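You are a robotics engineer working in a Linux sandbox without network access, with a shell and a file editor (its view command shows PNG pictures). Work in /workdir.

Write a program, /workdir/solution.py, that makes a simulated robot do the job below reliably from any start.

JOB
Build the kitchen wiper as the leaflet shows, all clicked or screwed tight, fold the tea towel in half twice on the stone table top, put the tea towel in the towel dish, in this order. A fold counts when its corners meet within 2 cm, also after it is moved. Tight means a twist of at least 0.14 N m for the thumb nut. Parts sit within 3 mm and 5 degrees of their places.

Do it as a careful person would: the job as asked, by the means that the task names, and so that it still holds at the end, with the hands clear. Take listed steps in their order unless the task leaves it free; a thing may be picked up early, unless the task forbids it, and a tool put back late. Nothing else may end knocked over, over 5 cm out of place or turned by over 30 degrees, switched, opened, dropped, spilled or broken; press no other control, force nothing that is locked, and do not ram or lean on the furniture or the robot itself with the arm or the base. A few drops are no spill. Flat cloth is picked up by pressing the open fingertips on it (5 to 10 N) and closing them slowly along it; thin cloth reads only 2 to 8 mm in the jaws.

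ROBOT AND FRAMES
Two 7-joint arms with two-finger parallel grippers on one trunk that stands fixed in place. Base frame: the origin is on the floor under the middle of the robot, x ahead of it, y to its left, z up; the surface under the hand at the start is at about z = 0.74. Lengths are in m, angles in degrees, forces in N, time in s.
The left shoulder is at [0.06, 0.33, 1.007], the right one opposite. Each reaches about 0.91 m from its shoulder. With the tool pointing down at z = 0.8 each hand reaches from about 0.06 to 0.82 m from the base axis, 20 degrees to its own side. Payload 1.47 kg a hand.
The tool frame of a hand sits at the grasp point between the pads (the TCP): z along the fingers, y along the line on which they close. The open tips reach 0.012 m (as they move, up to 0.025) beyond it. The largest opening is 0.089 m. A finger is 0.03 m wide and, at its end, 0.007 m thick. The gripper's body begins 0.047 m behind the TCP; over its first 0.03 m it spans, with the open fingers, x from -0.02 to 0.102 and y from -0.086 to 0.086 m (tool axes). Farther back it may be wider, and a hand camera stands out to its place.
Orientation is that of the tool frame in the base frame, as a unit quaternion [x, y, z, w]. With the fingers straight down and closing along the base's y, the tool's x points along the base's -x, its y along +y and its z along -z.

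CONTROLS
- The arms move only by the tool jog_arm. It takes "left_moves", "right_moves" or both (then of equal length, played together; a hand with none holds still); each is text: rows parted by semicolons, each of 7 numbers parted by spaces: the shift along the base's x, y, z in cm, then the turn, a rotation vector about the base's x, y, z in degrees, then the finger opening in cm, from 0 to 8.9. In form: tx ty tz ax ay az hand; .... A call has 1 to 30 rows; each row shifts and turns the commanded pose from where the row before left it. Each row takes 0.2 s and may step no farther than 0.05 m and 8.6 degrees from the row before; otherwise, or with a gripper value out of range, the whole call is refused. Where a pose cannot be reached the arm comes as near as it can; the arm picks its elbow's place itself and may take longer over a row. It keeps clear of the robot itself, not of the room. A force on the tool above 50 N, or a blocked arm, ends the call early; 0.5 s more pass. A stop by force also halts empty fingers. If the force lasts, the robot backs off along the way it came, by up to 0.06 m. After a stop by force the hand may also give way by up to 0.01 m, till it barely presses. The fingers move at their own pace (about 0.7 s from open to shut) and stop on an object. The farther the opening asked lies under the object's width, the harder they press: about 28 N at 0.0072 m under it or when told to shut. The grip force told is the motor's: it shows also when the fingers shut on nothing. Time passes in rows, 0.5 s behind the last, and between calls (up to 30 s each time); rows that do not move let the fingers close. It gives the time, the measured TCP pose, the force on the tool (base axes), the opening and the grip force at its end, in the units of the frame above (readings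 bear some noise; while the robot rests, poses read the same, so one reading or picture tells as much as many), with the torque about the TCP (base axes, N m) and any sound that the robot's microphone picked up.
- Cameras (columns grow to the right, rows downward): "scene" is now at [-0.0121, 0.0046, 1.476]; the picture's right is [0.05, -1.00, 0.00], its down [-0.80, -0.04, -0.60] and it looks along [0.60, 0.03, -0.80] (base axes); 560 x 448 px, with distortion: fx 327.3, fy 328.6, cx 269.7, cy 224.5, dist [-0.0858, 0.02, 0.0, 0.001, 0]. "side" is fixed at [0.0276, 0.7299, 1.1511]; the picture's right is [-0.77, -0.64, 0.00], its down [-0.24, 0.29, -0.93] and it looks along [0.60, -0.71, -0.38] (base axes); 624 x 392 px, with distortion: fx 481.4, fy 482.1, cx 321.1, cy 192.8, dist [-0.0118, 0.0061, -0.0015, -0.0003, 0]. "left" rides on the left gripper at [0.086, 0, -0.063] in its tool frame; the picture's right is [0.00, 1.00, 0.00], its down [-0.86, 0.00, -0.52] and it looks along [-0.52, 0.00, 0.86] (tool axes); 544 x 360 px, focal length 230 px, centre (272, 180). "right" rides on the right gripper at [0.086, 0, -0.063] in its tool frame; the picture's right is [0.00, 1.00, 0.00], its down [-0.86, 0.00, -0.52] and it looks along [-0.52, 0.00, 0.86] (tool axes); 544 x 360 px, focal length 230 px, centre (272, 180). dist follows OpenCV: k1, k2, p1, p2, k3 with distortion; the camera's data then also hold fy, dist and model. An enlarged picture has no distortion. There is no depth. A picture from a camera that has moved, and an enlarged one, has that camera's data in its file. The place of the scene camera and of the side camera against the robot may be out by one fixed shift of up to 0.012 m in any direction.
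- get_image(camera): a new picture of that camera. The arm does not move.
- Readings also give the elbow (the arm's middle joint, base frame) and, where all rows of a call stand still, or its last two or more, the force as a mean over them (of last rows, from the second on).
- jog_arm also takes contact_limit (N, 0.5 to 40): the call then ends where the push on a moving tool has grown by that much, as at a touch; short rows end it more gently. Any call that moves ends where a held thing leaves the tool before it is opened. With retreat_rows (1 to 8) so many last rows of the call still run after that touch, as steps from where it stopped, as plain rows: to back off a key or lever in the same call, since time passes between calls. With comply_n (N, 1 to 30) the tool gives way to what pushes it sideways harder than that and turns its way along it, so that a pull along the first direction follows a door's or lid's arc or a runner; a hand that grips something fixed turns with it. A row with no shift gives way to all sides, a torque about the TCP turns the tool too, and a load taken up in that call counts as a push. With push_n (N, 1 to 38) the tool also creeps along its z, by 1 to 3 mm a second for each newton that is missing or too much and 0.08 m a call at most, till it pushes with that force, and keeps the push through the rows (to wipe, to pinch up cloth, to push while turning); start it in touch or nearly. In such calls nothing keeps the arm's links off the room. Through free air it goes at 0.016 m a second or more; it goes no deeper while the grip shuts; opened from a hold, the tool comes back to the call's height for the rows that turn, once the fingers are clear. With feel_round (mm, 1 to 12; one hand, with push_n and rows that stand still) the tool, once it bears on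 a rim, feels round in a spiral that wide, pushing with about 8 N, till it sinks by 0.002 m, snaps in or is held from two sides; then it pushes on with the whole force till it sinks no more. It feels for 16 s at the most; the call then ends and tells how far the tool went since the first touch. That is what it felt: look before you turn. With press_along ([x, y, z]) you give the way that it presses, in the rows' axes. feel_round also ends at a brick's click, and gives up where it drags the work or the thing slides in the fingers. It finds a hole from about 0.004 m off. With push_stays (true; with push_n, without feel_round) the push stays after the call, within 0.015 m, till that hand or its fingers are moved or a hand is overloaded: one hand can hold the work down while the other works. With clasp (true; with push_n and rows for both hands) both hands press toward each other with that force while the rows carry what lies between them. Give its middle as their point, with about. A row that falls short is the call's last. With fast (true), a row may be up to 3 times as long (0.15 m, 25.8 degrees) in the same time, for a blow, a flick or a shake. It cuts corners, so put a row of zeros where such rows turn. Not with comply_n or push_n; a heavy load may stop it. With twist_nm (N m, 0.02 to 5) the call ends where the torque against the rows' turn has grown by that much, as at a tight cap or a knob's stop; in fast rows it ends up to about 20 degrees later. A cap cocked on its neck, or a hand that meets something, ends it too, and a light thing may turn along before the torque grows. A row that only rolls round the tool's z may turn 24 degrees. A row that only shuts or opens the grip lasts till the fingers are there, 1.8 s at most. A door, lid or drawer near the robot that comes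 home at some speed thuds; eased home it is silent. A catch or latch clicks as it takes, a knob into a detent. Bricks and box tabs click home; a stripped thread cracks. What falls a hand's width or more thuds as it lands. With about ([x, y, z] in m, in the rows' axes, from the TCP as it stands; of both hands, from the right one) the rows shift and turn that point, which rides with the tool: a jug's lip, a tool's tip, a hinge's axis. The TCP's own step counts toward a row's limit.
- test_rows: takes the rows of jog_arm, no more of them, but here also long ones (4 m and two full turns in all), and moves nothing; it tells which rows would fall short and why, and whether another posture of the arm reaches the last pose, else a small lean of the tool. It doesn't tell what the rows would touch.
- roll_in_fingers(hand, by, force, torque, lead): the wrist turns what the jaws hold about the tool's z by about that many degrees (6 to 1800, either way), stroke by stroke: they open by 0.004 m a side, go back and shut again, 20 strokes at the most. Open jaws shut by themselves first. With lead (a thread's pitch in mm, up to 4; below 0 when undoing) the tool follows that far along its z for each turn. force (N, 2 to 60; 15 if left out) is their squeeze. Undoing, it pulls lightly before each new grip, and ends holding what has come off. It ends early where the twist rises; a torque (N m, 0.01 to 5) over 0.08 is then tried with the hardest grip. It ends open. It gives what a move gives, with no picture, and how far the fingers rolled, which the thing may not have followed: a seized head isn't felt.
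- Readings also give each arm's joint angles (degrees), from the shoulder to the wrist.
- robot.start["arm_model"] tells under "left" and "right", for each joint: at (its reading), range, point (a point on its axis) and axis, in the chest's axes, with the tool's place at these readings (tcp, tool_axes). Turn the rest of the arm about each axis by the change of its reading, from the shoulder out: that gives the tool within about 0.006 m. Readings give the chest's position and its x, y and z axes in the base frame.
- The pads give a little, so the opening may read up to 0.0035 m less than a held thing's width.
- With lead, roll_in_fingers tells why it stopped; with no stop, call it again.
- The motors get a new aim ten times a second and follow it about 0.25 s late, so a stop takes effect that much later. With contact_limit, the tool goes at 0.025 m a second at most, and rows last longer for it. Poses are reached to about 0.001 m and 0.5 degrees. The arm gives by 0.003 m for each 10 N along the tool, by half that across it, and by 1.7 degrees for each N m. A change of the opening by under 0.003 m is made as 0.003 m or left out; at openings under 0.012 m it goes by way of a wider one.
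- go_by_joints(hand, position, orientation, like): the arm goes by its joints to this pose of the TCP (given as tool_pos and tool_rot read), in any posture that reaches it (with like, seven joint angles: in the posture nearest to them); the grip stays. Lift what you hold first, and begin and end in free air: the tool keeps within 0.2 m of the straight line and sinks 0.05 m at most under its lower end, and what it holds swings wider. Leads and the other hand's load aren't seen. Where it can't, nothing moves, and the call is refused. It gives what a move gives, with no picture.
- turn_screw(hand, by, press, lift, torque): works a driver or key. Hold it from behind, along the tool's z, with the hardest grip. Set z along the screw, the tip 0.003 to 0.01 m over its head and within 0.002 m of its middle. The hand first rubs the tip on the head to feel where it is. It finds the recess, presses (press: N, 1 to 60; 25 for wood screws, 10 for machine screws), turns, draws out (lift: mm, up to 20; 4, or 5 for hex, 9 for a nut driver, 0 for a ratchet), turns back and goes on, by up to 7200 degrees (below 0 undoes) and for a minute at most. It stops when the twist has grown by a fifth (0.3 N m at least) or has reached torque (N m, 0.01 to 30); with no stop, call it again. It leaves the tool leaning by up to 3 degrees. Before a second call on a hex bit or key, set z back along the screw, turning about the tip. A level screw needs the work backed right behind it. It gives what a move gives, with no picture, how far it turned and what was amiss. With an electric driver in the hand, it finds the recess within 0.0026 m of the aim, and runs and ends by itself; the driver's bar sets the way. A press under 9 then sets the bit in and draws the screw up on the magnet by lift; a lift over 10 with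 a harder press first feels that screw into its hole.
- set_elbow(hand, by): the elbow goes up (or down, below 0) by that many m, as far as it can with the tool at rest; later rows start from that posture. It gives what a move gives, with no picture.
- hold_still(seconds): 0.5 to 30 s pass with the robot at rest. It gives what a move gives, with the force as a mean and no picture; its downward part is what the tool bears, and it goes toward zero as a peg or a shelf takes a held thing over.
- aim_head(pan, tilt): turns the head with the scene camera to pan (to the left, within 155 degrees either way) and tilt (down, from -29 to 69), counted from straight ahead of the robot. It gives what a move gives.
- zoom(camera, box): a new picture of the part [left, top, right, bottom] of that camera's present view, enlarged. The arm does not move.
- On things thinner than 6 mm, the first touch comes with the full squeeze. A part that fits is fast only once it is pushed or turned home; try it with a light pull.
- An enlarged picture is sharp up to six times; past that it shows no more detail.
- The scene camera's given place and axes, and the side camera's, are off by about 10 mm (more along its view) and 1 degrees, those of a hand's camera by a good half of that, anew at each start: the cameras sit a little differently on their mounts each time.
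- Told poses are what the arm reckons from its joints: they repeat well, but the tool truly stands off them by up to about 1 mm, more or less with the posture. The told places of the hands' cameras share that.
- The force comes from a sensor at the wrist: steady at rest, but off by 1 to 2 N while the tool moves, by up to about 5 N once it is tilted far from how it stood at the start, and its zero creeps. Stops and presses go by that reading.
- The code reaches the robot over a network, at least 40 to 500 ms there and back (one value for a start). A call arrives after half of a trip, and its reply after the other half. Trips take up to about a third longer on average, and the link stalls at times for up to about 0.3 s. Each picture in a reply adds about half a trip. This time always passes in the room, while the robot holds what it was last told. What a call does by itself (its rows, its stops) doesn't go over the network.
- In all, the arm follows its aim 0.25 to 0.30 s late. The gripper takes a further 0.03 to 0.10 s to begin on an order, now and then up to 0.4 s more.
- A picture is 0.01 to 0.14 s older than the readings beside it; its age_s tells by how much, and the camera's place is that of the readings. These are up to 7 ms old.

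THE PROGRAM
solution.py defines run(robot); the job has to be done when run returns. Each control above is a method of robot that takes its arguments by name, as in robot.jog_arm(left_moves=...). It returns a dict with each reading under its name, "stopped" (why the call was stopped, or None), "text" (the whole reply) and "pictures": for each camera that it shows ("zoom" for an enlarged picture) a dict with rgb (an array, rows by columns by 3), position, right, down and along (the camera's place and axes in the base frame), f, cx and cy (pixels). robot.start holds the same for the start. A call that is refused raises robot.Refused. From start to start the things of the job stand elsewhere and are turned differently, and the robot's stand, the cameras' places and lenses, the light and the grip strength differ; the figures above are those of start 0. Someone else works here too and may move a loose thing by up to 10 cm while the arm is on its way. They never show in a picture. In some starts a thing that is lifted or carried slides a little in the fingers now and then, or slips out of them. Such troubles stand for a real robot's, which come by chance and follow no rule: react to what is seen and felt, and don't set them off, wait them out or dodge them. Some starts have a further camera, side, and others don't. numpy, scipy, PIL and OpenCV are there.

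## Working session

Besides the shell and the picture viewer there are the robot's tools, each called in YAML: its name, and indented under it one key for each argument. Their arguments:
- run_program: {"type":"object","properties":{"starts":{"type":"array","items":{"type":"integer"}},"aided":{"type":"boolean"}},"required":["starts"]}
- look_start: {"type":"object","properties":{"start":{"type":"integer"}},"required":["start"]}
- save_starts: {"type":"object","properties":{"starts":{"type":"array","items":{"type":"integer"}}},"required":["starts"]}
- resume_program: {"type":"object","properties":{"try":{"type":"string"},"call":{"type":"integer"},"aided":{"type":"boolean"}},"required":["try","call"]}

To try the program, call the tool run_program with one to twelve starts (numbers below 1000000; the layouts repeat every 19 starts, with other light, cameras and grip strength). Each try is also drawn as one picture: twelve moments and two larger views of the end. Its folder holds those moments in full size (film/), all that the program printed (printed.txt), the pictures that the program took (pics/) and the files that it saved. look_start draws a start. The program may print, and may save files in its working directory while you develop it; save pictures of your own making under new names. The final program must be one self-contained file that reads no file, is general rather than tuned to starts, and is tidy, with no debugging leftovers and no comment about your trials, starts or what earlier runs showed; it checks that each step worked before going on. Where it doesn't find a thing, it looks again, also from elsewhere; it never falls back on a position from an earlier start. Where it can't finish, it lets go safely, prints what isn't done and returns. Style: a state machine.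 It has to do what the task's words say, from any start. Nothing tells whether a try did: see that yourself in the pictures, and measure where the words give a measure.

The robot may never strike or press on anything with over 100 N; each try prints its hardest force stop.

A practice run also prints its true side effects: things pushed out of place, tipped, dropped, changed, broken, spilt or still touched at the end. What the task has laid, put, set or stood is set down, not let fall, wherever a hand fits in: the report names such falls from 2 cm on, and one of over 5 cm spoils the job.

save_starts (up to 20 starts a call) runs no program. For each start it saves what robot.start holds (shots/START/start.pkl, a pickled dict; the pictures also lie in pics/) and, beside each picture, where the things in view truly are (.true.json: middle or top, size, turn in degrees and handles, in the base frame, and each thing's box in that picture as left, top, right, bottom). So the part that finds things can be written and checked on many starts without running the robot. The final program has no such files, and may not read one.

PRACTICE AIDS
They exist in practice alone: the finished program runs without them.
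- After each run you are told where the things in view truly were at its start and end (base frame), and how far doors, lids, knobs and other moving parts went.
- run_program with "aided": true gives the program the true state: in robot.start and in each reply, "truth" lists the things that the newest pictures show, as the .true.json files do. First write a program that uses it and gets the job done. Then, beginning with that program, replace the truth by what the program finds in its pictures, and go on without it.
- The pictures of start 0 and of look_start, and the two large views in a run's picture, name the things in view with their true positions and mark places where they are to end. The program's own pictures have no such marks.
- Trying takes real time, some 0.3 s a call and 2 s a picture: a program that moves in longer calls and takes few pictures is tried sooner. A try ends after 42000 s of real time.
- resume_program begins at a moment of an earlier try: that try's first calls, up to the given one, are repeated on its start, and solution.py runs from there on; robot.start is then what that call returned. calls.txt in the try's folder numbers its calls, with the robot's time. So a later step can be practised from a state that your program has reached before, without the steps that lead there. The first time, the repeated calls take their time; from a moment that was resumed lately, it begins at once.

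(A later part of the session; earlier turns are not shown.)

View /workdir/pics/m0.png

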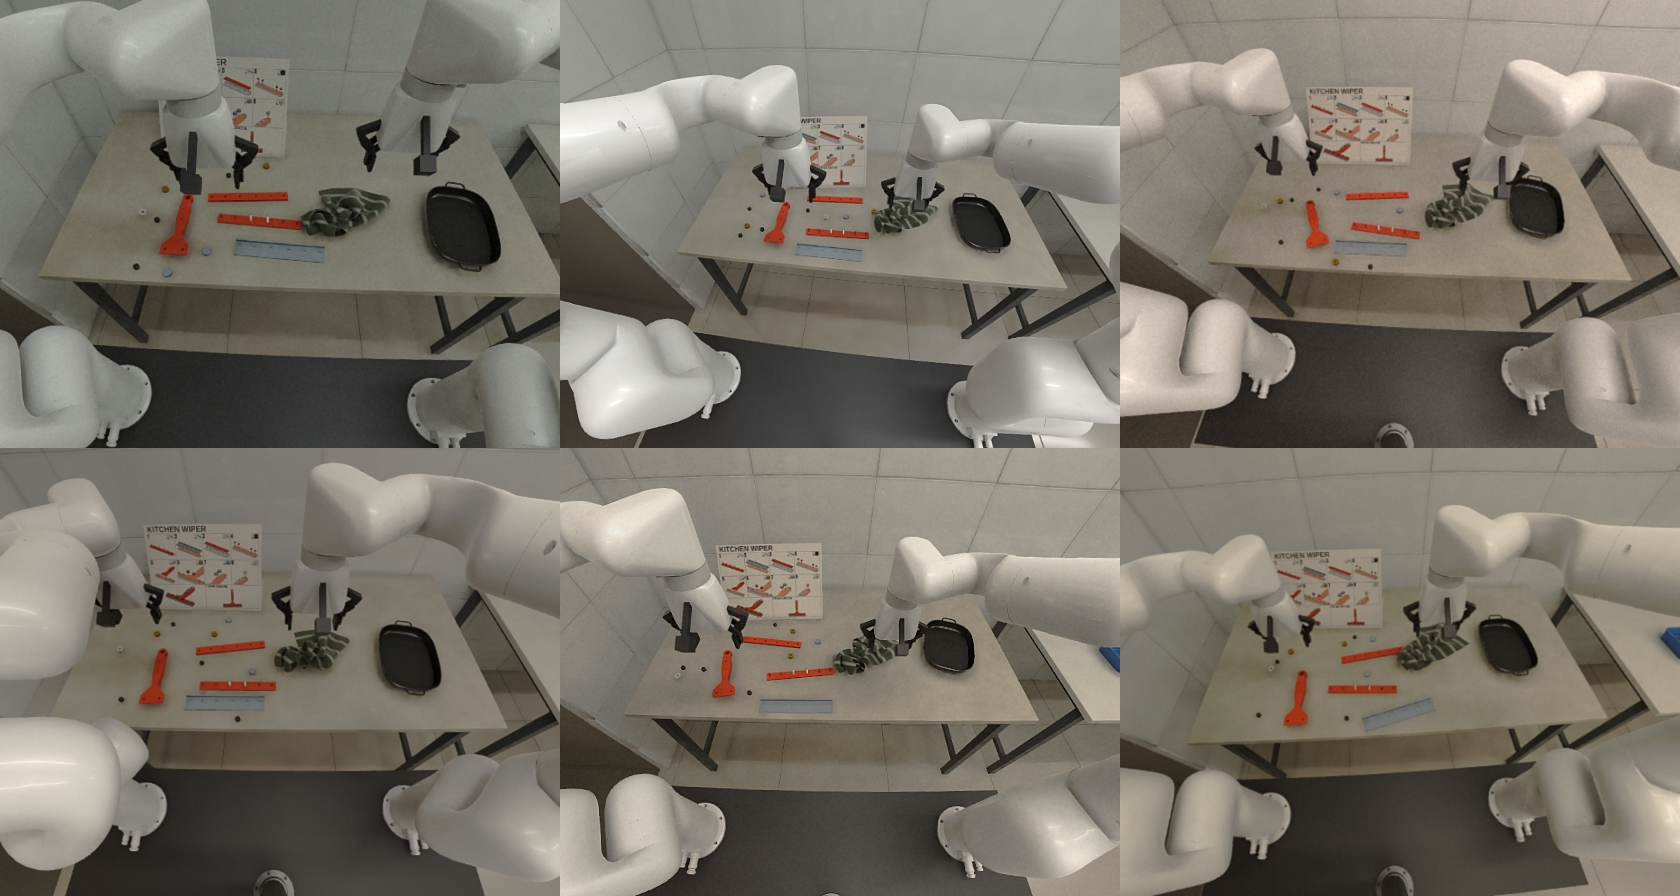

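View /workdir/pics/m6.png

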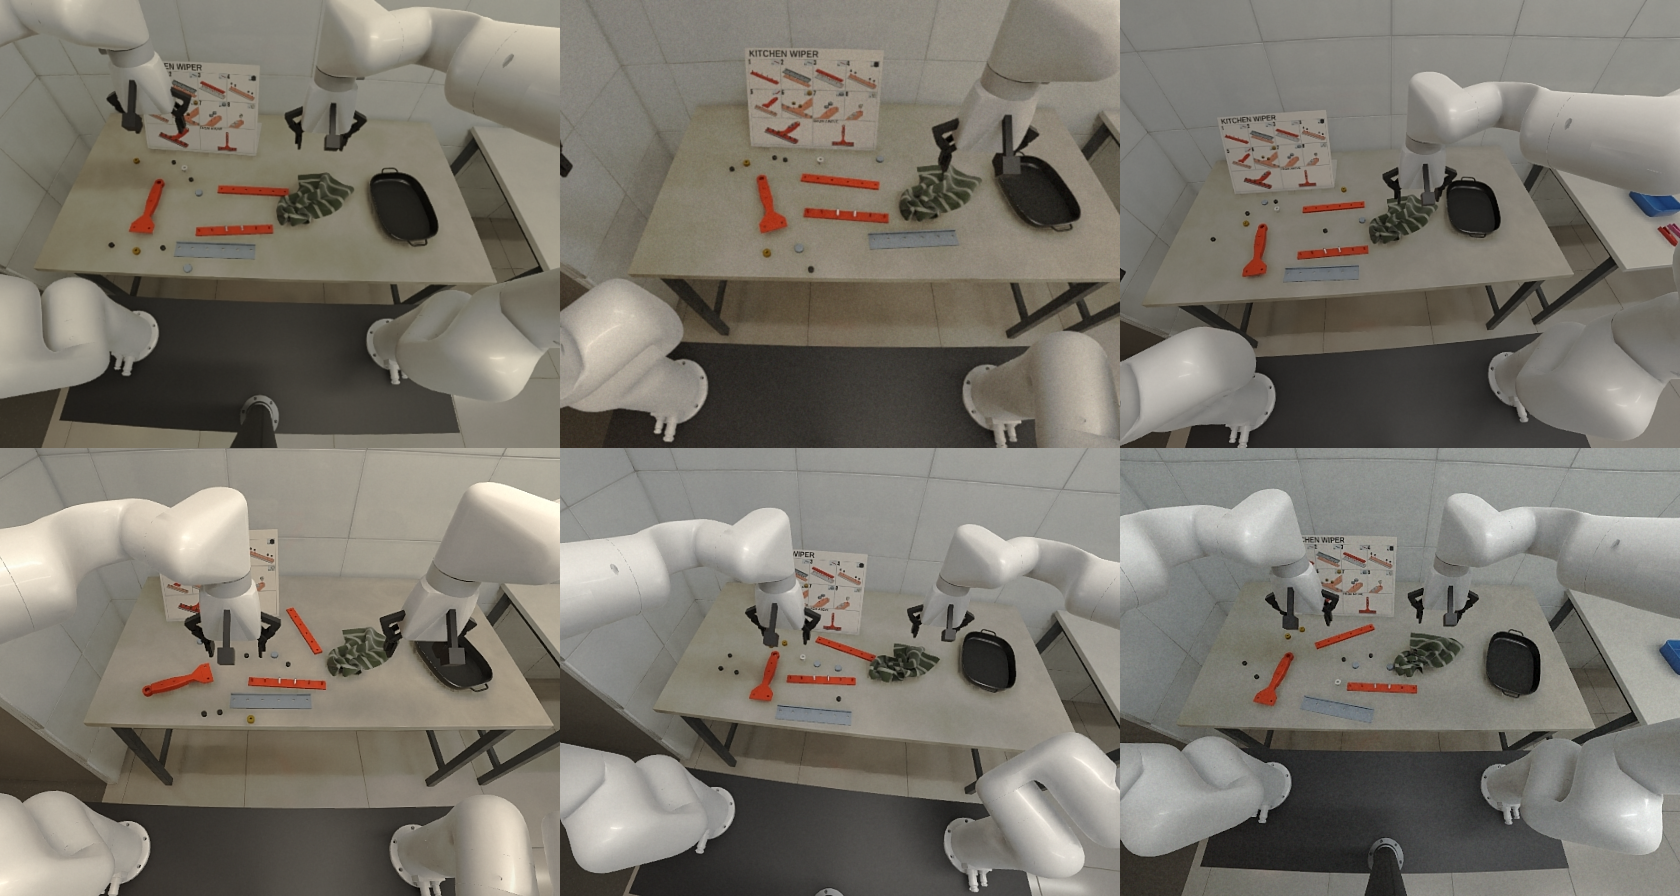

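View /workdir/pics/m12.png

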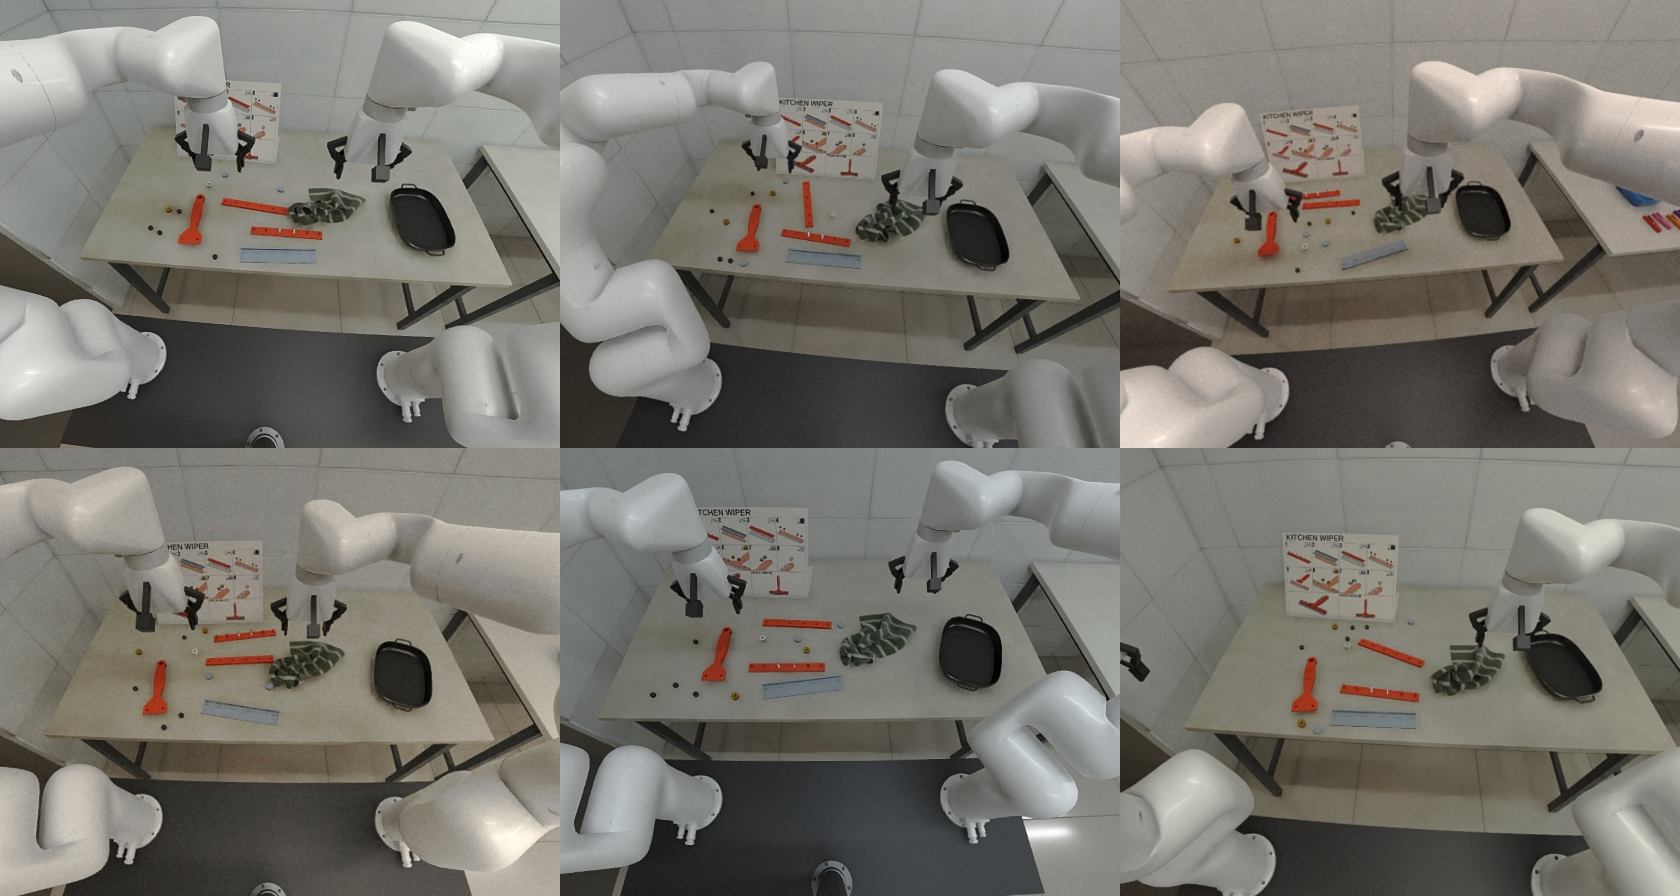

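```bash
cd /workdir; cat > solution.py <<'E'
import numpy as np
def run(robot):
    print(robot.start.keys())
    r=robot.zoom(camera='scene',box=[180,40,330,160])
    print(r['text'])
    print({k:(v.shape if k=='rgb' else v) for k,v in r['pictures']['zoom'].items()})
    for b in ([185,55,260,115],[250,55,325,115],[185,85,260,145],[250,85,325,145],[195,105,310,160]):
        robot.zoom(camera='scene',box=b)
    r=robot.jog_arm(left_moves='0 0 1 0 0 0 8.9')
    print(r['text'])
    print(r.keys(), r['pictures'].keys())
E
python3 - <<'E'
import json,glob
for s in range(19):
    th={}
    for f in sorted(glob.glob(f'/workdir/shots/{s}/pics/*.true.json')):
        for t in json.load(open(f))['things']:
            t.pop('box',None)
            th[(t['name'],tuple(t.get('centre',t.get('top'))))]=t
    print(s, 'side' if glob.glob(f'/workdir/shots/{s}/pics/*side*') else '', len(th))
    for k,t in th.items():
        if t['name'] in('wiper head','rubber strip','clamp bar','wiper handle','stone table top','towel dish'):
            print('   ',t['name'],k[1],t['size'],t['yaw'])
        elif t['name']=='tea towel': print('    towel',k[1],t['own_corners'],t['lies_open'])
    print('    ',[(k[0][:5],k[1][:2]) for k in th if k[0] in ('black button','thumb nut','grip pad','hanging eyelet')])
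E
```

```text
0 side 16
    wiper head (0.528, 0.066, 0.757) [0.24, 0.03, 0.034] -94.0
    rubber strip (0.434, 0.007, 0.746) [0.241, 0.048, 0.011] -94.0
    clamp bar (0.619, 0.106, 0.744) [0.24, 0.029, 0.008] -87.0
    wiper handle (0.509, 0.285, 0.754) [0.074, 0.217, 0.029] -90.0
    towel (0.564, -0.167, 0.753) [[0.527, -0.095, 0.741], [0.486, -0.145, 0.741], [0.627, -0.311, 0.741], [0.654, -0.108, 0.741]] 0.36
    stone table top (0.69, -0.05, 0.74) [1.38, 0.7] -90.0
    towel dish (0.526, -0.503, 0.744) [0.164, 0.23] -99.0
     [('black', (0.369, 0.381)), ('black', (0.664, 0.275)), ('black', (0.707, 0.175)), ('black', (0.523, 0.363)), ('thumb', (0.752, 0.057)), ('thumb', (0.64, 0.366)), ('grip ', (0.424, 0.201)), ('grip ', (0.356, 0.295)), ('hangi', (0.541, 0.407))]
1 side 16
    wiper head (0.579, 0.058, 0.757) [0.24, 0.03, 0.034] -89.0
    rubber strip (0.491, 0.081, 0.746) [0.241, 0.048, 0.011] -91.0
    clamp bar (0.764, 0.086, 0.744) [0.24, 0.029, 0.008] 93.0
    wiper handle (0.609, 0.285, 0.754) [0.074, 0.217, 0.029] -90.0
    towel (0.695, -0.185, 0.755) [[0.647, -0.084, 0.741], [0.615, -0.155, 0.741], [0.759, -0.336, 0.741], [0.816, -0.156, 0.741]] 0.41
    stone table top (0.79, -0.05, 0.74) [1.38, 0.7] -90.0
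    towel dish (0.683, -0.496, 0.744) [0.164, 0.23] -88.0
     [('black', (0.568, 0.351)), ('black', (0.687, 0.191)), ('black', (0.67, 0.437)), ('black', (0.529, 0.427)), ('thumb', (0.712, -0.081)), ('thumb', (0.577, 0.416)), ('grip ', (0.761, 0.407)), ('grip ', (0.67, 0.031)), ('hangi', (0.651, 0.11))]
2 side 16
    wiper head (0.484, 0.056, 0.757) [0.24, 0.03, 0.034] 83.0
    rubber strip (0.411, 0.1, 0.746) [0.241, 0.048, 0.011] -90.0
    clamp bar (0.644, 0.097, 0.744) [0.24, 0.029, 0.008] 95.0
    wiper handle (0.502, 0.311, 0.754) [0.074, 0.217, 0.029] -68.0
    towel (0.595, -0.185, 0.755) [[0.547, -0.084, 0.741], [0.515, -0.155, 0.741], [0.659, -0.336, 0.741], [0.716, -0.157, 0.741]] 0.41
    stone table top (0.69, -0.05, 0.74) [1.38, 0.7] -90.0
    towel dish (0.607, -0.492, 0.744) [0.164, 0.23] -104.0
     [('black', (0.343, 0.094)), ('black', (0.417, 0.409)), ('black', (0.667, 0.332)), ('black', (0.608, 0.424)), ('thumb', (0.6, 0.47)), ('thumb', (0.352, 0.207)), ('grip ', (0.655, 0.256)), ('grip ', (0.577, 0.009)), ('hangi', (0.563, 0.517))]
3 side 16
    wiper head (0.421, 0.115, 0.757) [0.24, 0.03, 0.034] -90.0
    rubber strip (0.361, 0.15, 0.746) [0.241, 0.048, 0.011] -90.0
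    clamp bar (0.574, 0.152, 0.744) [0.24, 0.029, 0.008] -82.0
    wiper handle (0.456, 0.377, 0.754) [0.074, 0.217, 0.029] -86.0
    towel (0.55, -0.116, 0.755) [[0.525, -0.025, 0.741], [0.486, -0.098, 0.741], [0.62, -0.236, 0.741], [0.649, -0.071, 0.741]] 0.37
    stone table top (0.64, 0.0, 0.74) [1.38, 0.7] -90.0
    towel dish (0.527, -0.444, 0.744) [0.164, 0.23] -98.0
     [('black', (0.368, 0.477)), ('black', (0.509, 0.242)), ('black', (0.687, 0.379)), ('black', (0.308, 0.106)), ('thumb', (0.638, 0.428)), ('thumb', (0.637, 0.216)), ('grip ', (0.708, 0.172)), ('grip ', (0.476, 0.072)), ('hangi', (0.56, 0.54))]
4 side 16
    wiper head (0.558, 0.114, 0.757) [0.24, 0.03, 0.034] -83.0
    rubber strip (0.426, 0.118, 0.746) [0.241, 0.048, 0.011] -89.0
    clamp bar (0.715, 0.243, 0.744) [0.24, 0.029, 0.008] 83.0
    wiper handle (0.553, 0.381, 0.754) [0.074, 0.217, 0.029] -79.0
    towel (0.654, -0.125, 0.755) [[0.601, -0.039, 0.741], [0.57, -0.086, 0.741], [0.709, -0.267, 0.741], [0.703, -0.141, 0.759]] 0.38
    stone table top (0.74, 0.0, 0.74) [1.38, 0.7] -90.0
    towel dish (0.697, -0.456, 0.744) [0.164, 0.23] -106.0
     [('black', (0.571, 0.474)), ('black', (0.578, 0.556)), ('black', (0.473, 0.282)), ('black', (0.816, 0.242)), ('thumb', (0.778, 0.163)), ('thumb', (0.641, 0.158)), ('grip ', (0.721, 0.058)), ('grip ', (0.641, -0.015)), ('hangi', (0.531, 0.555))]
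5 side 16
    wiper head (0.446, 0.073, 0.757) [0.24, 0.03, 0.034] -94.0
    rubber strip (0.345, -0.047, 0.746) [0.241, 0.048, 0.011] -75.0
    clamp bar (0.598, 0.036, 0.744) [0.24, 0.029, 0.008] -81.0
    wiper handle (0.428, 0.288, 0.754) [0.074, 0.217, 0.029] -88.0
    towel (0.612, -0.17, 0.754) [[0.564, -0.081, 0.741], [0.553, -0.192, 0.744], [0.633, -0.351, 0.741], [0.732, -0.162, 0.741]] 0.42
    stone table top (0.64, -0.05, 0.74) [1.38, 0.7] -90.0
    towel dish (0.6, -0.483, 0.744) [0.164, 0.23] -89.0
     [('black', (0.367, 0.421)), ('black', (0.341, 0.124)), ('black', (0.694, 0.105)), ('black', (0.59, 0.402)), ('thumb', (0.66, 0.146)), ('thumb', (0.637, 0.356)), ('grip ', (0.51, 0.056)), ('grip ', (0.68, 0.033)), ('hangi', (0.55, 0.412))]
6 side 16
    wiper head (0.381, 0.098, 0.757) [0.24, 0.03, 0.034] 94.0
    rubber strip (0.311, 0.15, 0.746) [0.241, 0.048, 0.011] -90.0
    clamp bar (0.536, 0.048, 0.744) [0.24, 0.029, 0.008] 89.0
    wiper handle (0.462, 0.379, 0.754) [0.074, 0.217, 0.029] -92.0
    towel (0.495, -0.135, 0.755) [[0.447, -0.034, 0.741], [0.415, -0.105, 0.741], [0.559, -0.286, 0.741], [0.616, -0.106, 0.741]] 0.41
    stone table top (0.59, 0.0, 0.74) [1.38, 0.7] -90.0
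    towel dish (0.483, -0.445, 0.744) [0.164, 0.23] -84.0
     [('black', (0.578, 0.269)), ('black', (0.315, 0.471)), ('black', (0.312, 0.308)), ('black', (0.659, 0.348)), ('thumb', (0.661, 0.491)), ('thumb', (0.298, 0.386)), ('grip ', (0.251, 0.221)), ('grip ', (0.521, 0.232)), ('hangi', (0.622, 0.299))]
7 side 16
    wiper head (0.52, -0.029, 0.757) [0.24, 0.03, 0.034] -94.0
    rubber strip (0.443, -0.21, 0.746) [0.241, 0.048, 0.011] -87.0
    clamp bar (0.647, -0.012, 0.744) [0.24, 0.029, 0.008] 82.0
    wiper handle (0.562, 0.199, 0.754) [0.074, 0.217, 0.029] -71.0
    towel (0.595, -0.285, 0.755) [[0.547, -0.184, 0.741], [0.515, -0.255, 0.741], [0.659, -0.436, 0.741], [0.716, -0.257, 0.741]] 0.41
    stone table top (0.69, -0.15, 0.74) [1.38, 0.7] -90.0
    towel dish (0.607, -0.598, 0.744) [0.164, 0.23] -81.0
     [('black', (0.751, 0.202)), ('black', (0.7, 0.334)), ('black', (0.74, 0.166)), ('black', (0.35, 0.061)), ('thumb', (0.395, 0.18)), ('thumb', (0.725, 0.29)), ('grip ', (0.412, 0.096)), ('grip ', (0.745, -0.141)), ('hangi', (0.73, 0.051))]
8 side 16
    wiper head (0.48, 0.143, 0.757) [0.24, 0.03, 0.034] -89.0
    rubber strip (0.402, 0.177, 0.746) [0.241, 0.048, 0.011] -92.0
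    clamp bar (0.687, 0.152, 0.744) [0.24, 0.029, 0.008] 92.0
    wiper handle (0.51, 0.399, 0.754) [0.074, 0.217, 0.029] -84.0
    towel (0.595, -0.085, 0.755) [[0.547, 0.016, 0.741], [0.515, -0.055, 0.741], [0.659, -0.236, 0.741], [0.716, -0.057, 0.741]] 0.41
    stone table top (0.69, 0.05, 0.74) [1.38, 0.7] -90.0
    towel dish (0.633, -0.375, 0.744) [0.164, 0.23] -99.0
     [('black', (0.683, 0.49)), ('black', (0.574, 0.176)), ('black', (0.567, 0.588)), ('black', (0.737, 0.389)), ('thumb', (0.63, 0.481)), ('thumb', (0.779, 0.116)), ('grip ', (0.738, 0.433)), ('grip ', (0.613, 0.042)), ('hangi', (0.687, 0.37))]
9 side 16
    wiper head (0.526, -0.05, 0.757) [0.24, 0.03, 0.034] -93.0
    rubber strip (0.461, 0.0, 0.746) [0.241, 0.048, 0.011] -90.0
    clamp bar (0.763, -0.115, 0.744) [0.24, 0.029, 0.008] 22.0
    wiper handle (0.52, 0.289, 0.754) [0.074, 0.217, 0.029] 19.0
    towel (0.645, -0.285, 0.755) [[0.597, -0.184, 0.741], [0.565, -0.255, 0.741], [0.709, -0.436, 0.741], [0.766, -0.257, 0.741]] 0.41
    stone table top (0.74, -0.15, 0.74) [1.38, 0.7] -90.0
    towel dish (0.63, -0.602, 0.744) [0.164, 0.23] -74.0
     [('black', (0.421, 0.147)), ('black', (0.415, 0.192)), ('black', (0.601, -0.056)), ('black', (0.637, 0.082)), ('thumb', (0.741, 0.029)), ('thumb', (0.398, 0.056)), ('grip ', (0.701, 0.247)), ('grip ', (0.641, -0.012)), ('hangi', (0.761, 0.23))]
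10 side 16
    wiper head (0.513, 0.099, 0.757) [0.24, 0.03, 0.034] -86.0
    rubber strip (0.376, 0.106, 0.746) [0.241, 0.048, 0.011] -89.0
    clamp bar (0.668, 0.029, 0.744) [0.24, 0.029, 0.008] -108.0
    wiper handle (0.509, 0.285, 0.754) [0.074, 0.217, 0.029] -90.0
    towel (0.607, -0.177, 0.757) [[0.568, -0.083, 0.741], [0.537, -0.146, 0.744], [0.67, -0.309, 0.741], [0.725, -0.161, 0.741]] 0.33
    stone table top (0.69, -0.05, 0.74) [1.38, 0.7] -90.0
    towel dish (0.664, -0.504, 0.744) [0.164, 0.23] -104.0
     [('black', (0.52, 0.471)), ('black', (0.583, 0.459)), ('black', (0.445, 0.032)), ('black', (0.51, 0.407)), ('thumb', (0.668, 0.264)), ('thumb', (0.651, 0.314)), ('grip ', (0.582, 0.124)), ('grip ', (0.571, 0.046)), ('hangi', (0.599, 0.179))]
11 side 16
    wiper head (0.376, 0.017, 0.757) [0.24, 0.03, 0.034] -92.0
    rubber strip (0.296, 0.163, 0.746) [0.241, 0.048, 0.011] -101.0
    clamp bar (0.604, 0.166, 0.744) [0.24, 0.029, 0.008] -65.0
    wiper handle (0.409, 0.383, 0.754) [0.074, 0.217, 0.029] -101.0
    towel (0.507, -0.131, 0.755) [[0.47, -0.039, 0.741], [0.431, -0.129, 0.744], [0.569, -0.274, 0.741], [0.628, -0.093, 0.741]] 0.38
    stone table top (0.59, 0.0, 0.74) [1.38, 0.7] -90.0
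    towel dish (0.476, -0.46, 0.744) [0.164, 0.23] -110.0
     [('black', (0.472, 0.532)), ('black', (0.414, 0.467)), ('black', (0.511, 0.061)), ('black', (0.492, 0.16)), ('thumb', (0.636, 0.345)), ('thumb', (0.599, 0.395)), ('grip ', (0.46, -0.01)), ('grip ', (0.466, 0.115)), ('hangi', (0.39, 0.168))]
12 side 16
    wiper head (0.472, -0.028, 0.757) [0.24, 0.03, 0.034] -91.0
    rubber strip (0.385, -0.005, 0.746) [0.241, 0.048, 0.011] -87.0
    clamp bar (0.578, 0.091, 0.744) [0.24, 0.029, 0.008] -97.0
    wiper handle (0.505, 0.287, 0.754) [0.074, 0.217, 0.029] -87.0
    towel (0.583, -0.149, 0.756) [[0.557, -0.076, 0.741], [0.534, -0.114, 0.769], [0.641, -0.301, 0.741], [0.683, -0.105, 0.741]] 0.37
    stone table top (0.69, -0.05, 0.74) [1.38, 0.7] -90.0
    towel dish (0.555, -0.493, 0.744) [0.164, 0.23] -86.0
     [('black', (0.535, 0.357)), ('black', (0.457, 0.438)), ('black', (0.365, 0.194)), ('black', (0.441, 0.4)), ('thumb', (0.765, 0.315)), ('thumb', (0.54, 0.397)), ('grip ', (0.667, 0.0)), ('grip ', (0.731, 0.224)), ('hangi', (0.665, 0.274))]
13 side 16
    wiper head (0.536, 0.095, 0.757) [0.24, 0.03, 0.034] -95.0
    rubber strip (0.454, 0.058, 0.746) [0.241, 0.048, 0.011] -91.0
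    clamp bar (0.7, 0.147, 0.744) [0.24, 0.029, 0.008] -168.0
    wiper handle (0.557, 0.32, 0.754) [0.074, 0.217, 0.029] -83.0
    towel (0.63, -0.157, 0.754) [[0.586, -0.056, 0.741], [0.545, -0.115, 0.741], [0.702, -0.298, 0.741], [0.687, -0.162, 0.767]] 0.4
    stone table top (0.74, -0.05, 0.74) [1.38, 0.7] -90.0
    towel dish (0.592, -0.456, 0.744) [0.164, 0.23] -92.0
     [('black', (0.418, 0.393)), ('black', (0.73, 0.373)), ('black', (0.416, 0.357)), ('black', (0.621, 0.501)), ('thumb', (0.573, 0.426)), ('thumb', (0.737, 0.291)), ('grip ', (0.412, 0.311)), ('grip ', (0.816, 0.255)), ('hangi', (0.638, 0.042))]
14 side 16
    wiper head (0.782, 0.277, 0.757) [0.24, 0.03, 0.034] -88.0
    rubber strip (0.465, 0.025, 0.746) [0.241, 0.048, 0.011] 105.0
    clamp bar (0.723, 0.192, 0.744) [0.24, 0.029, 0.008] -90.0
    wiper handle (0.591, 0.414, 0.754) [0.074, 0.217, 0.029] -81.0
    towel (0.645, -0.085, 0.755) [[0.597, 0.016, 0.741], [0.565, -0.055, 0.741], [0.709, -0.236, 0.741], [0.766, -0.057, 0.741]] 0.41
    stone table top (0.74, 0.05, 0.74) [1.38, 0.7] -90.0
    towel dish (0.616, -0.408, 0.744) [0.164, 0.23] -95.0
     [('black', (0.625, 0.271)), ('black', (0.422, 0.289)), ('black', (0.679, 0.501)), ('black', (0.666, 0.099)), ('thumb', (0.569, 0.546)), ('thumb', (0.63, 0.199)), ('grip ', (0.525, 0.201)), ('grip ', (0.575, 0.278)), ('hangi', (0.51, 0.271))]
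15 side 16
    wiper head (0.697, 0.095, 0.757) [0.24, 0.03, 0.034] 99.0
    rubber strip (0.371, 0.091, 0.746) [0.241, 0.048, 0.011] -99.0
    clamp bar (0.576, 0.107, 0.744) [0.24, 0.029, 0.008] -86.0
    wiper handle (0.459, 0.368, 0.754) [0.074, 0.217, 0.029] -81.0
    towel (0.555, -0.108, 0.754) [[0.509, -0.024, 0.741], [0.474, -0.07, 0.741], [0.613, -0.257, 0.741], [0.673, -0.074, 0.741]] 0.4
    stone table top (0.64, 0.0, 0.74) [1.38, 0.7] -90.0
    towel dish (0.515, -0.453, 0.744) [0.164, 0.23] -107.0
     [('black', (0.315, 0.318)), ('black', (0.357, 0.273)), ('black', (0.686, 0.329)), ('black', (0.451, 0.449)), ('thumb', (0.721, 0.253)), ('thumb', (0.611, 0.485)), ('grip ', (0.506, 0.207)), ('grip ', (0.467, 0.0)), ('hangi', (0.608, 0.271))]
16 side 16
    wiper head (0.45, 0.135, 0.757) [0.24, 0.03, 0.034] -90.0
    rubber strip (0.38, 0.081, 0.746) [0.241, 0.048, 0.011] -83.0
    clamp bar (0.63, 0.113, 0.744) [0.24, 0.029, 0.008] -94.0
    wiper handle (0.503, 0.353, 0.754) [0.074, 0.217, 0.029] -90.0
    towel (0.545, -0.135, 0.755) [[0.497, -0.034, 0.741], [0.465, -0.105, 0.741], [0.609, -0.286, 0.741], [0.666, -0.107, 0.741]] 0.41
    stone table top (0.64, 0.0, 0.74) [1.38, 0.7] -90.0
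    towel dish (0.495, -0.45, 0.744) [0.164, 0.23] -111.0
     [('black', (0.355, 0.54)), ('black', (0.357, 0.403)), ('black', (0.556, 0.456)), ('black', (0.388, 0.476)), ('thumb', (0.349, 0.28)), ('thumb', (0.514, 0.075)), ('grip ', (0.621, -0.039)), ('grip ', (0.562, 0.107)), ('hangi', (0.559, 0.222))]
17 side 16
    wiper head (0.533, 0.084, 0.757) [0.24, 0.03, 0.034] -95.0
    rubber strip (0.441, 0.094, 0.746) [0.241, 0.048, 0.011] -89.0
    clamp bar (0.703, 0.062, 0.744) [0.24, 0.029, 0.008] -114.0
    wiper handle (0.553, 0.305, 0.754) [0.074, 0.217, 0.029] -82.0
    towel (0.623, -0.177, 0.756) [[0.587, -0.095, 0.741], [0.547, -0.157, 0.755], [0.71, -0.285, 0.741], [0.751, -0.141, 0.741]] 0.36
    stone table top (0.74, -0.05, 0.74) [1.38, 0.7] -90.0
    towel dish (0.659, -0.486, 0.744) [0.164, 0.23] -77.0
     [('black', (0.712, 0.372)), ('black', (0.762, 0.218)), ('black', (0.821, 0.209)), ('black', (0.826, 0.156)), ('thumb', (0.822, 0.274)), ('thumb', (0.413, 0.293)), ('grip ', (0.398, 0.244)), ('grip ', (0.864, -0.004)), ('hangi', (0.718, 0.208))]
18 side 16
    wiper head (0.462, 0.137, 0.757) [0.24, 0.03, 0.034] -94.0
    rubber strip (0.362, 0.084, 0.746) [0.241, 0.048, 0.011] -98.0
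    clamp bar (0.626, 0.127, 0.744) [0.24, 0.029, 0.008] -95.0
    wiper handle (0.365, 0.358, 0.754) [0.074, 0.217, 0.029] 83.0
    towel (0.559, -0.119, 0.754) [[0.511, -0.022, 0.741], [0.471, -0.084, 0.741], [0.634, -0.244, 0.742], [0.639, -0.157, 0.769]] 0.41
    stone table top (0.64, 0.0, 0.74) [1.38, 0.7] -90.0
    towel dish (0.569, -0.433, 0.744) [0.164, 0.23] -93.0
     [('black', (0.534, 0.505)), ('black', (0.322, 0.524)), ('black', (0.703, 0.374)), ('black', (0.705, 0.239)), ('thumb', (0.45, 0.553)), ('thumb', (0.445, 0.444)), ('grip ', (0.376, 0.277)), ('grip ', (0.69, 0.176)), ('hangi', (0.7, 0.306))]
```

run_program:
  starts: [7]
  aided: true

```text
start 7: the program ran to its end; ended at 2 s after 7 calls; force stops 0; side effects: none; picture: runs/002_start7/film.png
truly, at the start (base frame, m): wiper head middle [0.52, -0.029, 0.757], turned -94.0 degrees; rubber strip middle [0.443, -0.21, 0.746], turned -87.0 degrees; clamp bar middle [0.647, -0.012, 0.744], turned 82.0 degrees; wiper handle middle [0.562, 0.199, 0.754], turned -71.0 degrees; black button middle [0.751, 0.202, 0.745], turned 143.0 degrees; black button middle [0.7, 0.334, 0.745], turned -82.0 degrees; black button middle [0.74, 0.166, 0.745], turned 11.0 degrees; black button middle [0.35, 0.061, 0.745], turned 160.0 degrees; thumb nut middle [0.395, 0.18, 0.746], turned -156.0 degrees; thumb nut middle [0.725, 0.29, 0.746], turned 53.0 degrees; grip pad middle [0.412, 0.096, 0.745], turned 39.0 degrees; grip pad middle [0.745, -0.141, 0.745], turned -175.0 degrees; hanging eyelet middle [0.73, 0.051, 0.749], turned -124.0 degrees; tea towel middle [0.595, -0.285, 0.755], its own corners [[0.547, -0.184, 0.741], [0.515, -0.255, 0.741], [0.659, -0.436, 0.741],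 [0.716, -0.257, 0.741]], 41% lying open; stone table top top [0.69, -0.15, 0.74], turned -90.0 degrees; towel dish top [0.607, -0.598, 0.744], turned -81.0 degrees
truly, at the end (base frame, m): wiper head middle [0.52, -0.029, 0.757], turned -94.0 degrees; rubber strip middle [0.443, -0.21, 0.746], turned -87.0 degrees; clamp bar middle [0.647, -0.012, 0.744], turned 82.0 degrees; wiper handle middle [0.562, 0.199, 0.754], turned -71.0 degrees; black button middle [0.751, 0.202, 0.745], turned 143.0 degrees; black button middle [0.7, 0.334, 0.745], turned -82.0 degrees; black button middle [0.74, 0.166, 0.745], turned 11.0 degrees; black button middle [0.35, 0.061, 0.745], turned 160.0 degrees; thumb nut middle [0.395, 0.18, 0.746], turned -156.0 degrees; thumb nut middle [0.725, 0.29, 0.746], turned 53.0 degrees; grip pad middle [0.412, 0.096, 0.745], turned 39.0 degrees; grip pad middle [0.745, -0.141, 0.745], turned -175.0 degrees; hanging eyelet middle [0.73, 0.051, 0.749], turned -124.0 degrees; tea towel middle [0.595, -0.285, 0.755], its own corners [[0.547, -0.184, 0.741], [0.515, -0.255, 0.741], [0.659, -0.436, 0.741], [0.716, -0.257, 0.741]], 41% lying open; stone table top top [0.69, -0.15, 0.74], turned -90.0 degrees; towel dish top [0.607, -0.598, 0.744], turned -81.0 degrees
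dict_keys(['stopped', 'text', 'time_s', 'left_tool_pos', 'left_tool_rot', 'left_contact_force', 'left_torque', 'left_grip_width', 'left_finger_force', 'left_joint angles', 'left_elbow', 'right_tool_pos', 'right_tool_rot', 'right_contact_force', 'right_torque', 'right_grip_width', 'right_finger_force', 'right_joint angles', 'right_elbow', 'chest position', 'chest axes', 'head pan, tilt', 'truth', 'pictures', 'arm_model'])
3.54 times; it has an f, cx and cy of its own
{'position': array([-0.0141,  0.0025,  1.4738]), 'right': array([ 0.0281, -0.9996,  0.    ]), 'down': array([-0.8165, -0.0229, -0.5769]), 'along': array([ 0.5767,  0.0162, -0.8168]), 'f': 1125.7, 'cx': 334.8, 'cy': 673.6, 'age_s': 0.018, 'rgb': (445, 560, 3)}
time_s: 1.8
left_tool_pos: [0.3877, 0.56, 1.0837]
left_tool_rot: [0.0, 1.0, 0.0, 0.0]
left_contact_force: [0.0, -0.1, -0.1]
left_torque: [0.01, 0.01, 0.0]
left_grip_width: 0.0889
left_finger_force: 0.1
left_joint angles: [-47.7, -15.5, 10.8, 113.5, 2.9, 81.7, 142.2]
left_elbow: [0.0478, 0.3021, 1.3032]
right_tool_pos: [0.3959, -0.2395, 1.0767]
right_tool_rot: [0.0, 1.0, 0.0, 0.0]
right_contact_force: [0.0, 0.1, -0.1]
right_torque: [-0.01, 0.01, 0.0]
right_grip_width: 0.0889
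right_finger_force: 0.1
right_joint angles: [76.3, -39.3, -42.8, 121.8, -25.5, 89.2, -138.9]
right_elbow: [0.058, -0.4899, 1.2579]
left joints allow a turn about the tool's z of: [330.0, -30.0]
chest position: [-0.0001, -0.0001, 1.007]
chest axes: [[1.0, 0.0, 0.0], [0.0, 1.0, 0.0], [0.0, 0.0, 1.0]]
head pan, tilt: [1.6, 54.8]
dict_keys(['stopped', 'text', 'time_s', 'left_tool_pos', 'left_tool_rot', 'left_contact_force', 'left_torque', 'left_grip_width', 'left_finger_force', 'left_joint angles', 'left_elbow', 'right_tool_pos', 'right_tool_rot', 'right_contact_force', 'right_torque', 'right_grip_width', 'right_finger_force', 'right_joint angles', 'right_elbow', "left joints allow a turn about the tool's z of", 'chest position', 'chest axes', 'head pan, tilt', 'truth', 'pictures']) dict_keys([])
```

```bash
cd /workdir; ls -R runs/002_start7; cat runs/002_start7/calls.txt
```

```text
runs/002_start7:
calls.txt
film
film.png
pics
printed.txt
solution.py

runs/002_start7/film:
00_0s.png
01_0s.png
02_0s.png
03_0s.png
04_0s.png
05_0s.png
06_2s.png
07_2s.png
08_2s.png
09_2s.png
10_2s.png
11_2s.png

runs/002_start7/pics:
000_left.json
000_left.png
000_right.json
000_right.png
000_scene.json
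000_scene.png
000_side.json
000_side.png
001_zoom.json
001_zoom.png
002_zoom.json
002_zoom.png
003_zoom.json
003_zoom.png
004_zoom.json
004_zoom.png
005_zoom.json
005_zoom.png
006_zoom.json
006_zoom.png
1 0.1 s zoom
2 0.2 s zoom
3 0.4 s zoom
4 0.6 s zoom
5 0.7 s zoom
6 0.9 s zoom
7 1.8 s jog_arm
```

View /workdir/runs/002_start7/pics/001_zoom.png

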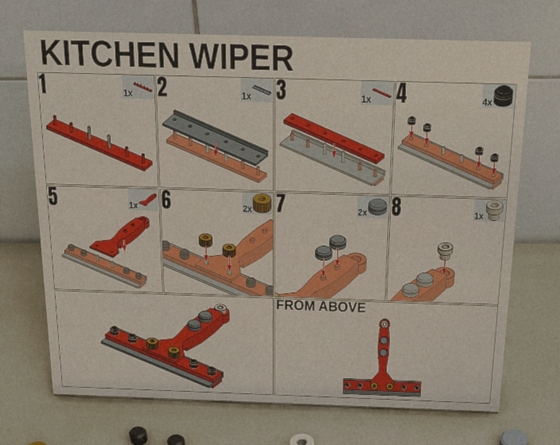

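```bash
cd /workdir; python3 -c "
from PIL import Image
ims=[Image.open(f'runs/002_start7/pics/00{i}_zoom.png') for i in range(2,6)]
W=Image.new('RGB',(560*2,448*2))
for j,im in enumerate(ims): W.paste(im,(560*(j%2),448*(j//2)))
W.save('pics/l.png')"
```

```text
(no output)
```

View /workdir/pics/l.png

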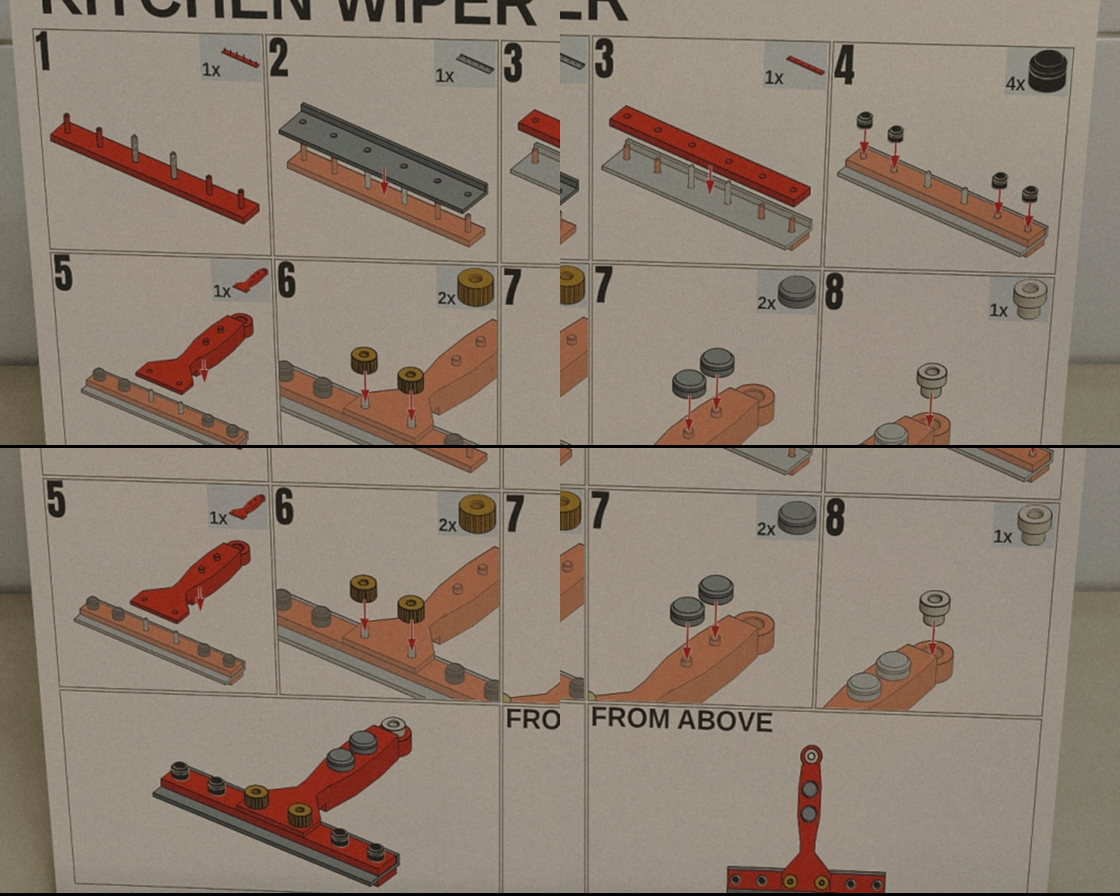

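```bash
mkdir -p /workdir/dev; cd /workdir/dev; cat > x_base.py <<'E'
import math, pickle, json
import numpy as np, cv2
from scipy.spatial.transform import Rotation as Rot
DOWN=Rot.from_quat([0,1,0,0])
def down(yaw=0,tilt=0):
    return Rot.from_euler('z',yaw,degrees=True)*Rot.from_euler('y',-tilt,degrees=True)*DOWN
class Bot:
    def __init__(s,robot):
        s.robot=robot; s.r=dict(robot.start); s.grip={h:s.r[h+'_grip_width'] for h in('left','right')}
    def call(s,name,**k):
        r=getattr(s.robot,name)(**k); s.r.update(r); s.last=r; return r
    def pos(s,h): return np.array(s.r[h+'_tool_pos'],float)
    def rot(s,h): return Rot.from_quat(s.r[h+'_tool_rot'])
    def rows(s,h,p=None,R=None,g=None,step=0.04,n=None):
        d=np.zeros(3) if p is None else np.array(p)-s.pos(h)
        a=np.zeros(3) if R is None else (R*s.rot(h).inv()).as_rotvec(degrees=True)
        if g is not None: s.grip[h]=g
        n=n or max(1,math.ceil(np.linalg.norm(d)/step),math.ceil(np.linalg.norm(a)/8))
        return [list(d*100/n)+list(a/n)+[min(8.9,s.grip[h]*100)]]*n
    def jog(s,left=None,right=None,**k):
        for h,rows in(('left',left),('right',right)):
            if rows: k[h+'_moves']='; '.join(' '.join('%.4f'%v for v in r) for r in rows)
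        return s.call('jog_arm',**k)
    def move(s,h,p=None,R=None,g=None,step=0.04,**k):
        rows=s.rows(h,p,R,g,step)
        for i in range(0,len(rows),30):
            r=s.jog(**{h:rows[i:i+30]},**k)
            if r['stopped']: print('stopped',r['stopped']); break
        return r
    def zoom_at(s,h,p,z=3):
        R=s.rot(h); c=s.pos(h)+R.apply([0.086,0,-0.063]); d=R.inv().apply(np.array(p)-c)
        w=d@[-0.516,0,0.8565]; u=272+230*d[1]/w; v=180+230*(d@[-0.8565,0,-0.516])/w
        a,b=272/z,180/z
        u=min(max(u,a),544-a); v=min(max(v,b),360-b)
        return s.call('zoom',camera=h,box=[round(u-a),round(v-b),round(u+a),round(v+b)])
    def show(s,h,tag=''):
        r=s.r; print(tag,'t',r['time_s'],r[h+'_tool_pos'],r[h+'_tool_rot'],'F',r[h+'_contact_force'],'T',r[h+'_torque'],'g',r[h+'_grip_width'],r[h+'_finger_force'],r[h+'_joint angles'],s.last.get('stopped'))
    def extra(s):
        print('   >>',' | '.join(l for l in s.last['text'].split('\n') if not any(l.startswith(k) for k in('left_','right_','chest','head pan','time_s'))))
def truth(r,name): return [t for t in r['truth'] if t['name']==name]
E
cat > x1.py <<'E'
def run(robot):
    b=Bot(robot); T=robot.start['truth']
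    print(type(T), len(T))
    h='left'
    def P(n,i=0): return np.array([t for t in T if t['name']==n][i]['centre'])
    def view(p,dx,dz,z,yaw=0):
        R=down(yaw); off=Rot.from_euler('z',yaw,degrees=True).apply([dx,0,dz])
        tgt=np.array([p[0],p[1],0.74])+off
        b.move(h,tgt,R); b.show(h,str(tgt.round(4)))
        b.zoom_at(h,p,z)
    view(P('wiper head'),0.05,0.12,1.5)
    view(P('wiper head'),-0.12,0.05,2)
    view(P('rubber strip'),0.05,0.12,1.5)
    view(P('clamp bar'),0.05,0.12,1.5)
    view(P('wiper handle'),0.03,0.14,1.0)
    view(P('wiper handle'),-0.1,0.06,2,-80)
    view(P('black button',1),-0.05,0.04,6)
    view(P('thumb nut',0),-0.05,0.04,6)
    view(P('grip pad',1),-0.05,0.04,6)
    view(P('hanging eyelet',0),-0.05,0.04,6)
    view(P('rubber strip')+[0,0.1,0],-0.1,0.04,5,-80)
    view(P('wiper head')+[0,0.1,0],-0.1,0.04,4,-80)
    b.call('get_image',camera='left')
    b.move(h,g=0.016); b.show(h); b.extra()
    b.call('get_image',camera='left')
E
cat x_base.py x1.py > ../solution.py
cat > mont.py <<'E'
import sys,glob
from PIL import Image, ImageDraw
def mont(files,out='/workdir/pics/m.png',cols=3,scale=1.0):
    ims=[Image.open(f).convert('RGB') for f in files]
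    if scale!=1: ims=[i.resize((int(i.width*scale),int(i.height*scale)),Image.LANCZOS) for i in ims]
    w=max(i.width for i in ims); h=max(i.height for i in ims)
    W=Image.new('RGB',(w*min(cols,len(ims)),h*((len(ims)+cols-1)//cols)))
    d=ImageDraw.Draw(W)
    for j,im in enumerate(ims):
        W.paste(im,(w*(j%cols),h*(j//cols))); d.text((w*(j%cols)+3,h*(j//cols)+3),files[j].split('/')[-1],fill=(255,255,0))
    W.save(out)
if __name__=='__main__':
    mont(sys.argv[3:],cols=int(sys.argv[1]),scale=float(sys.argv[2]))
E
```

```text
(no output)
```

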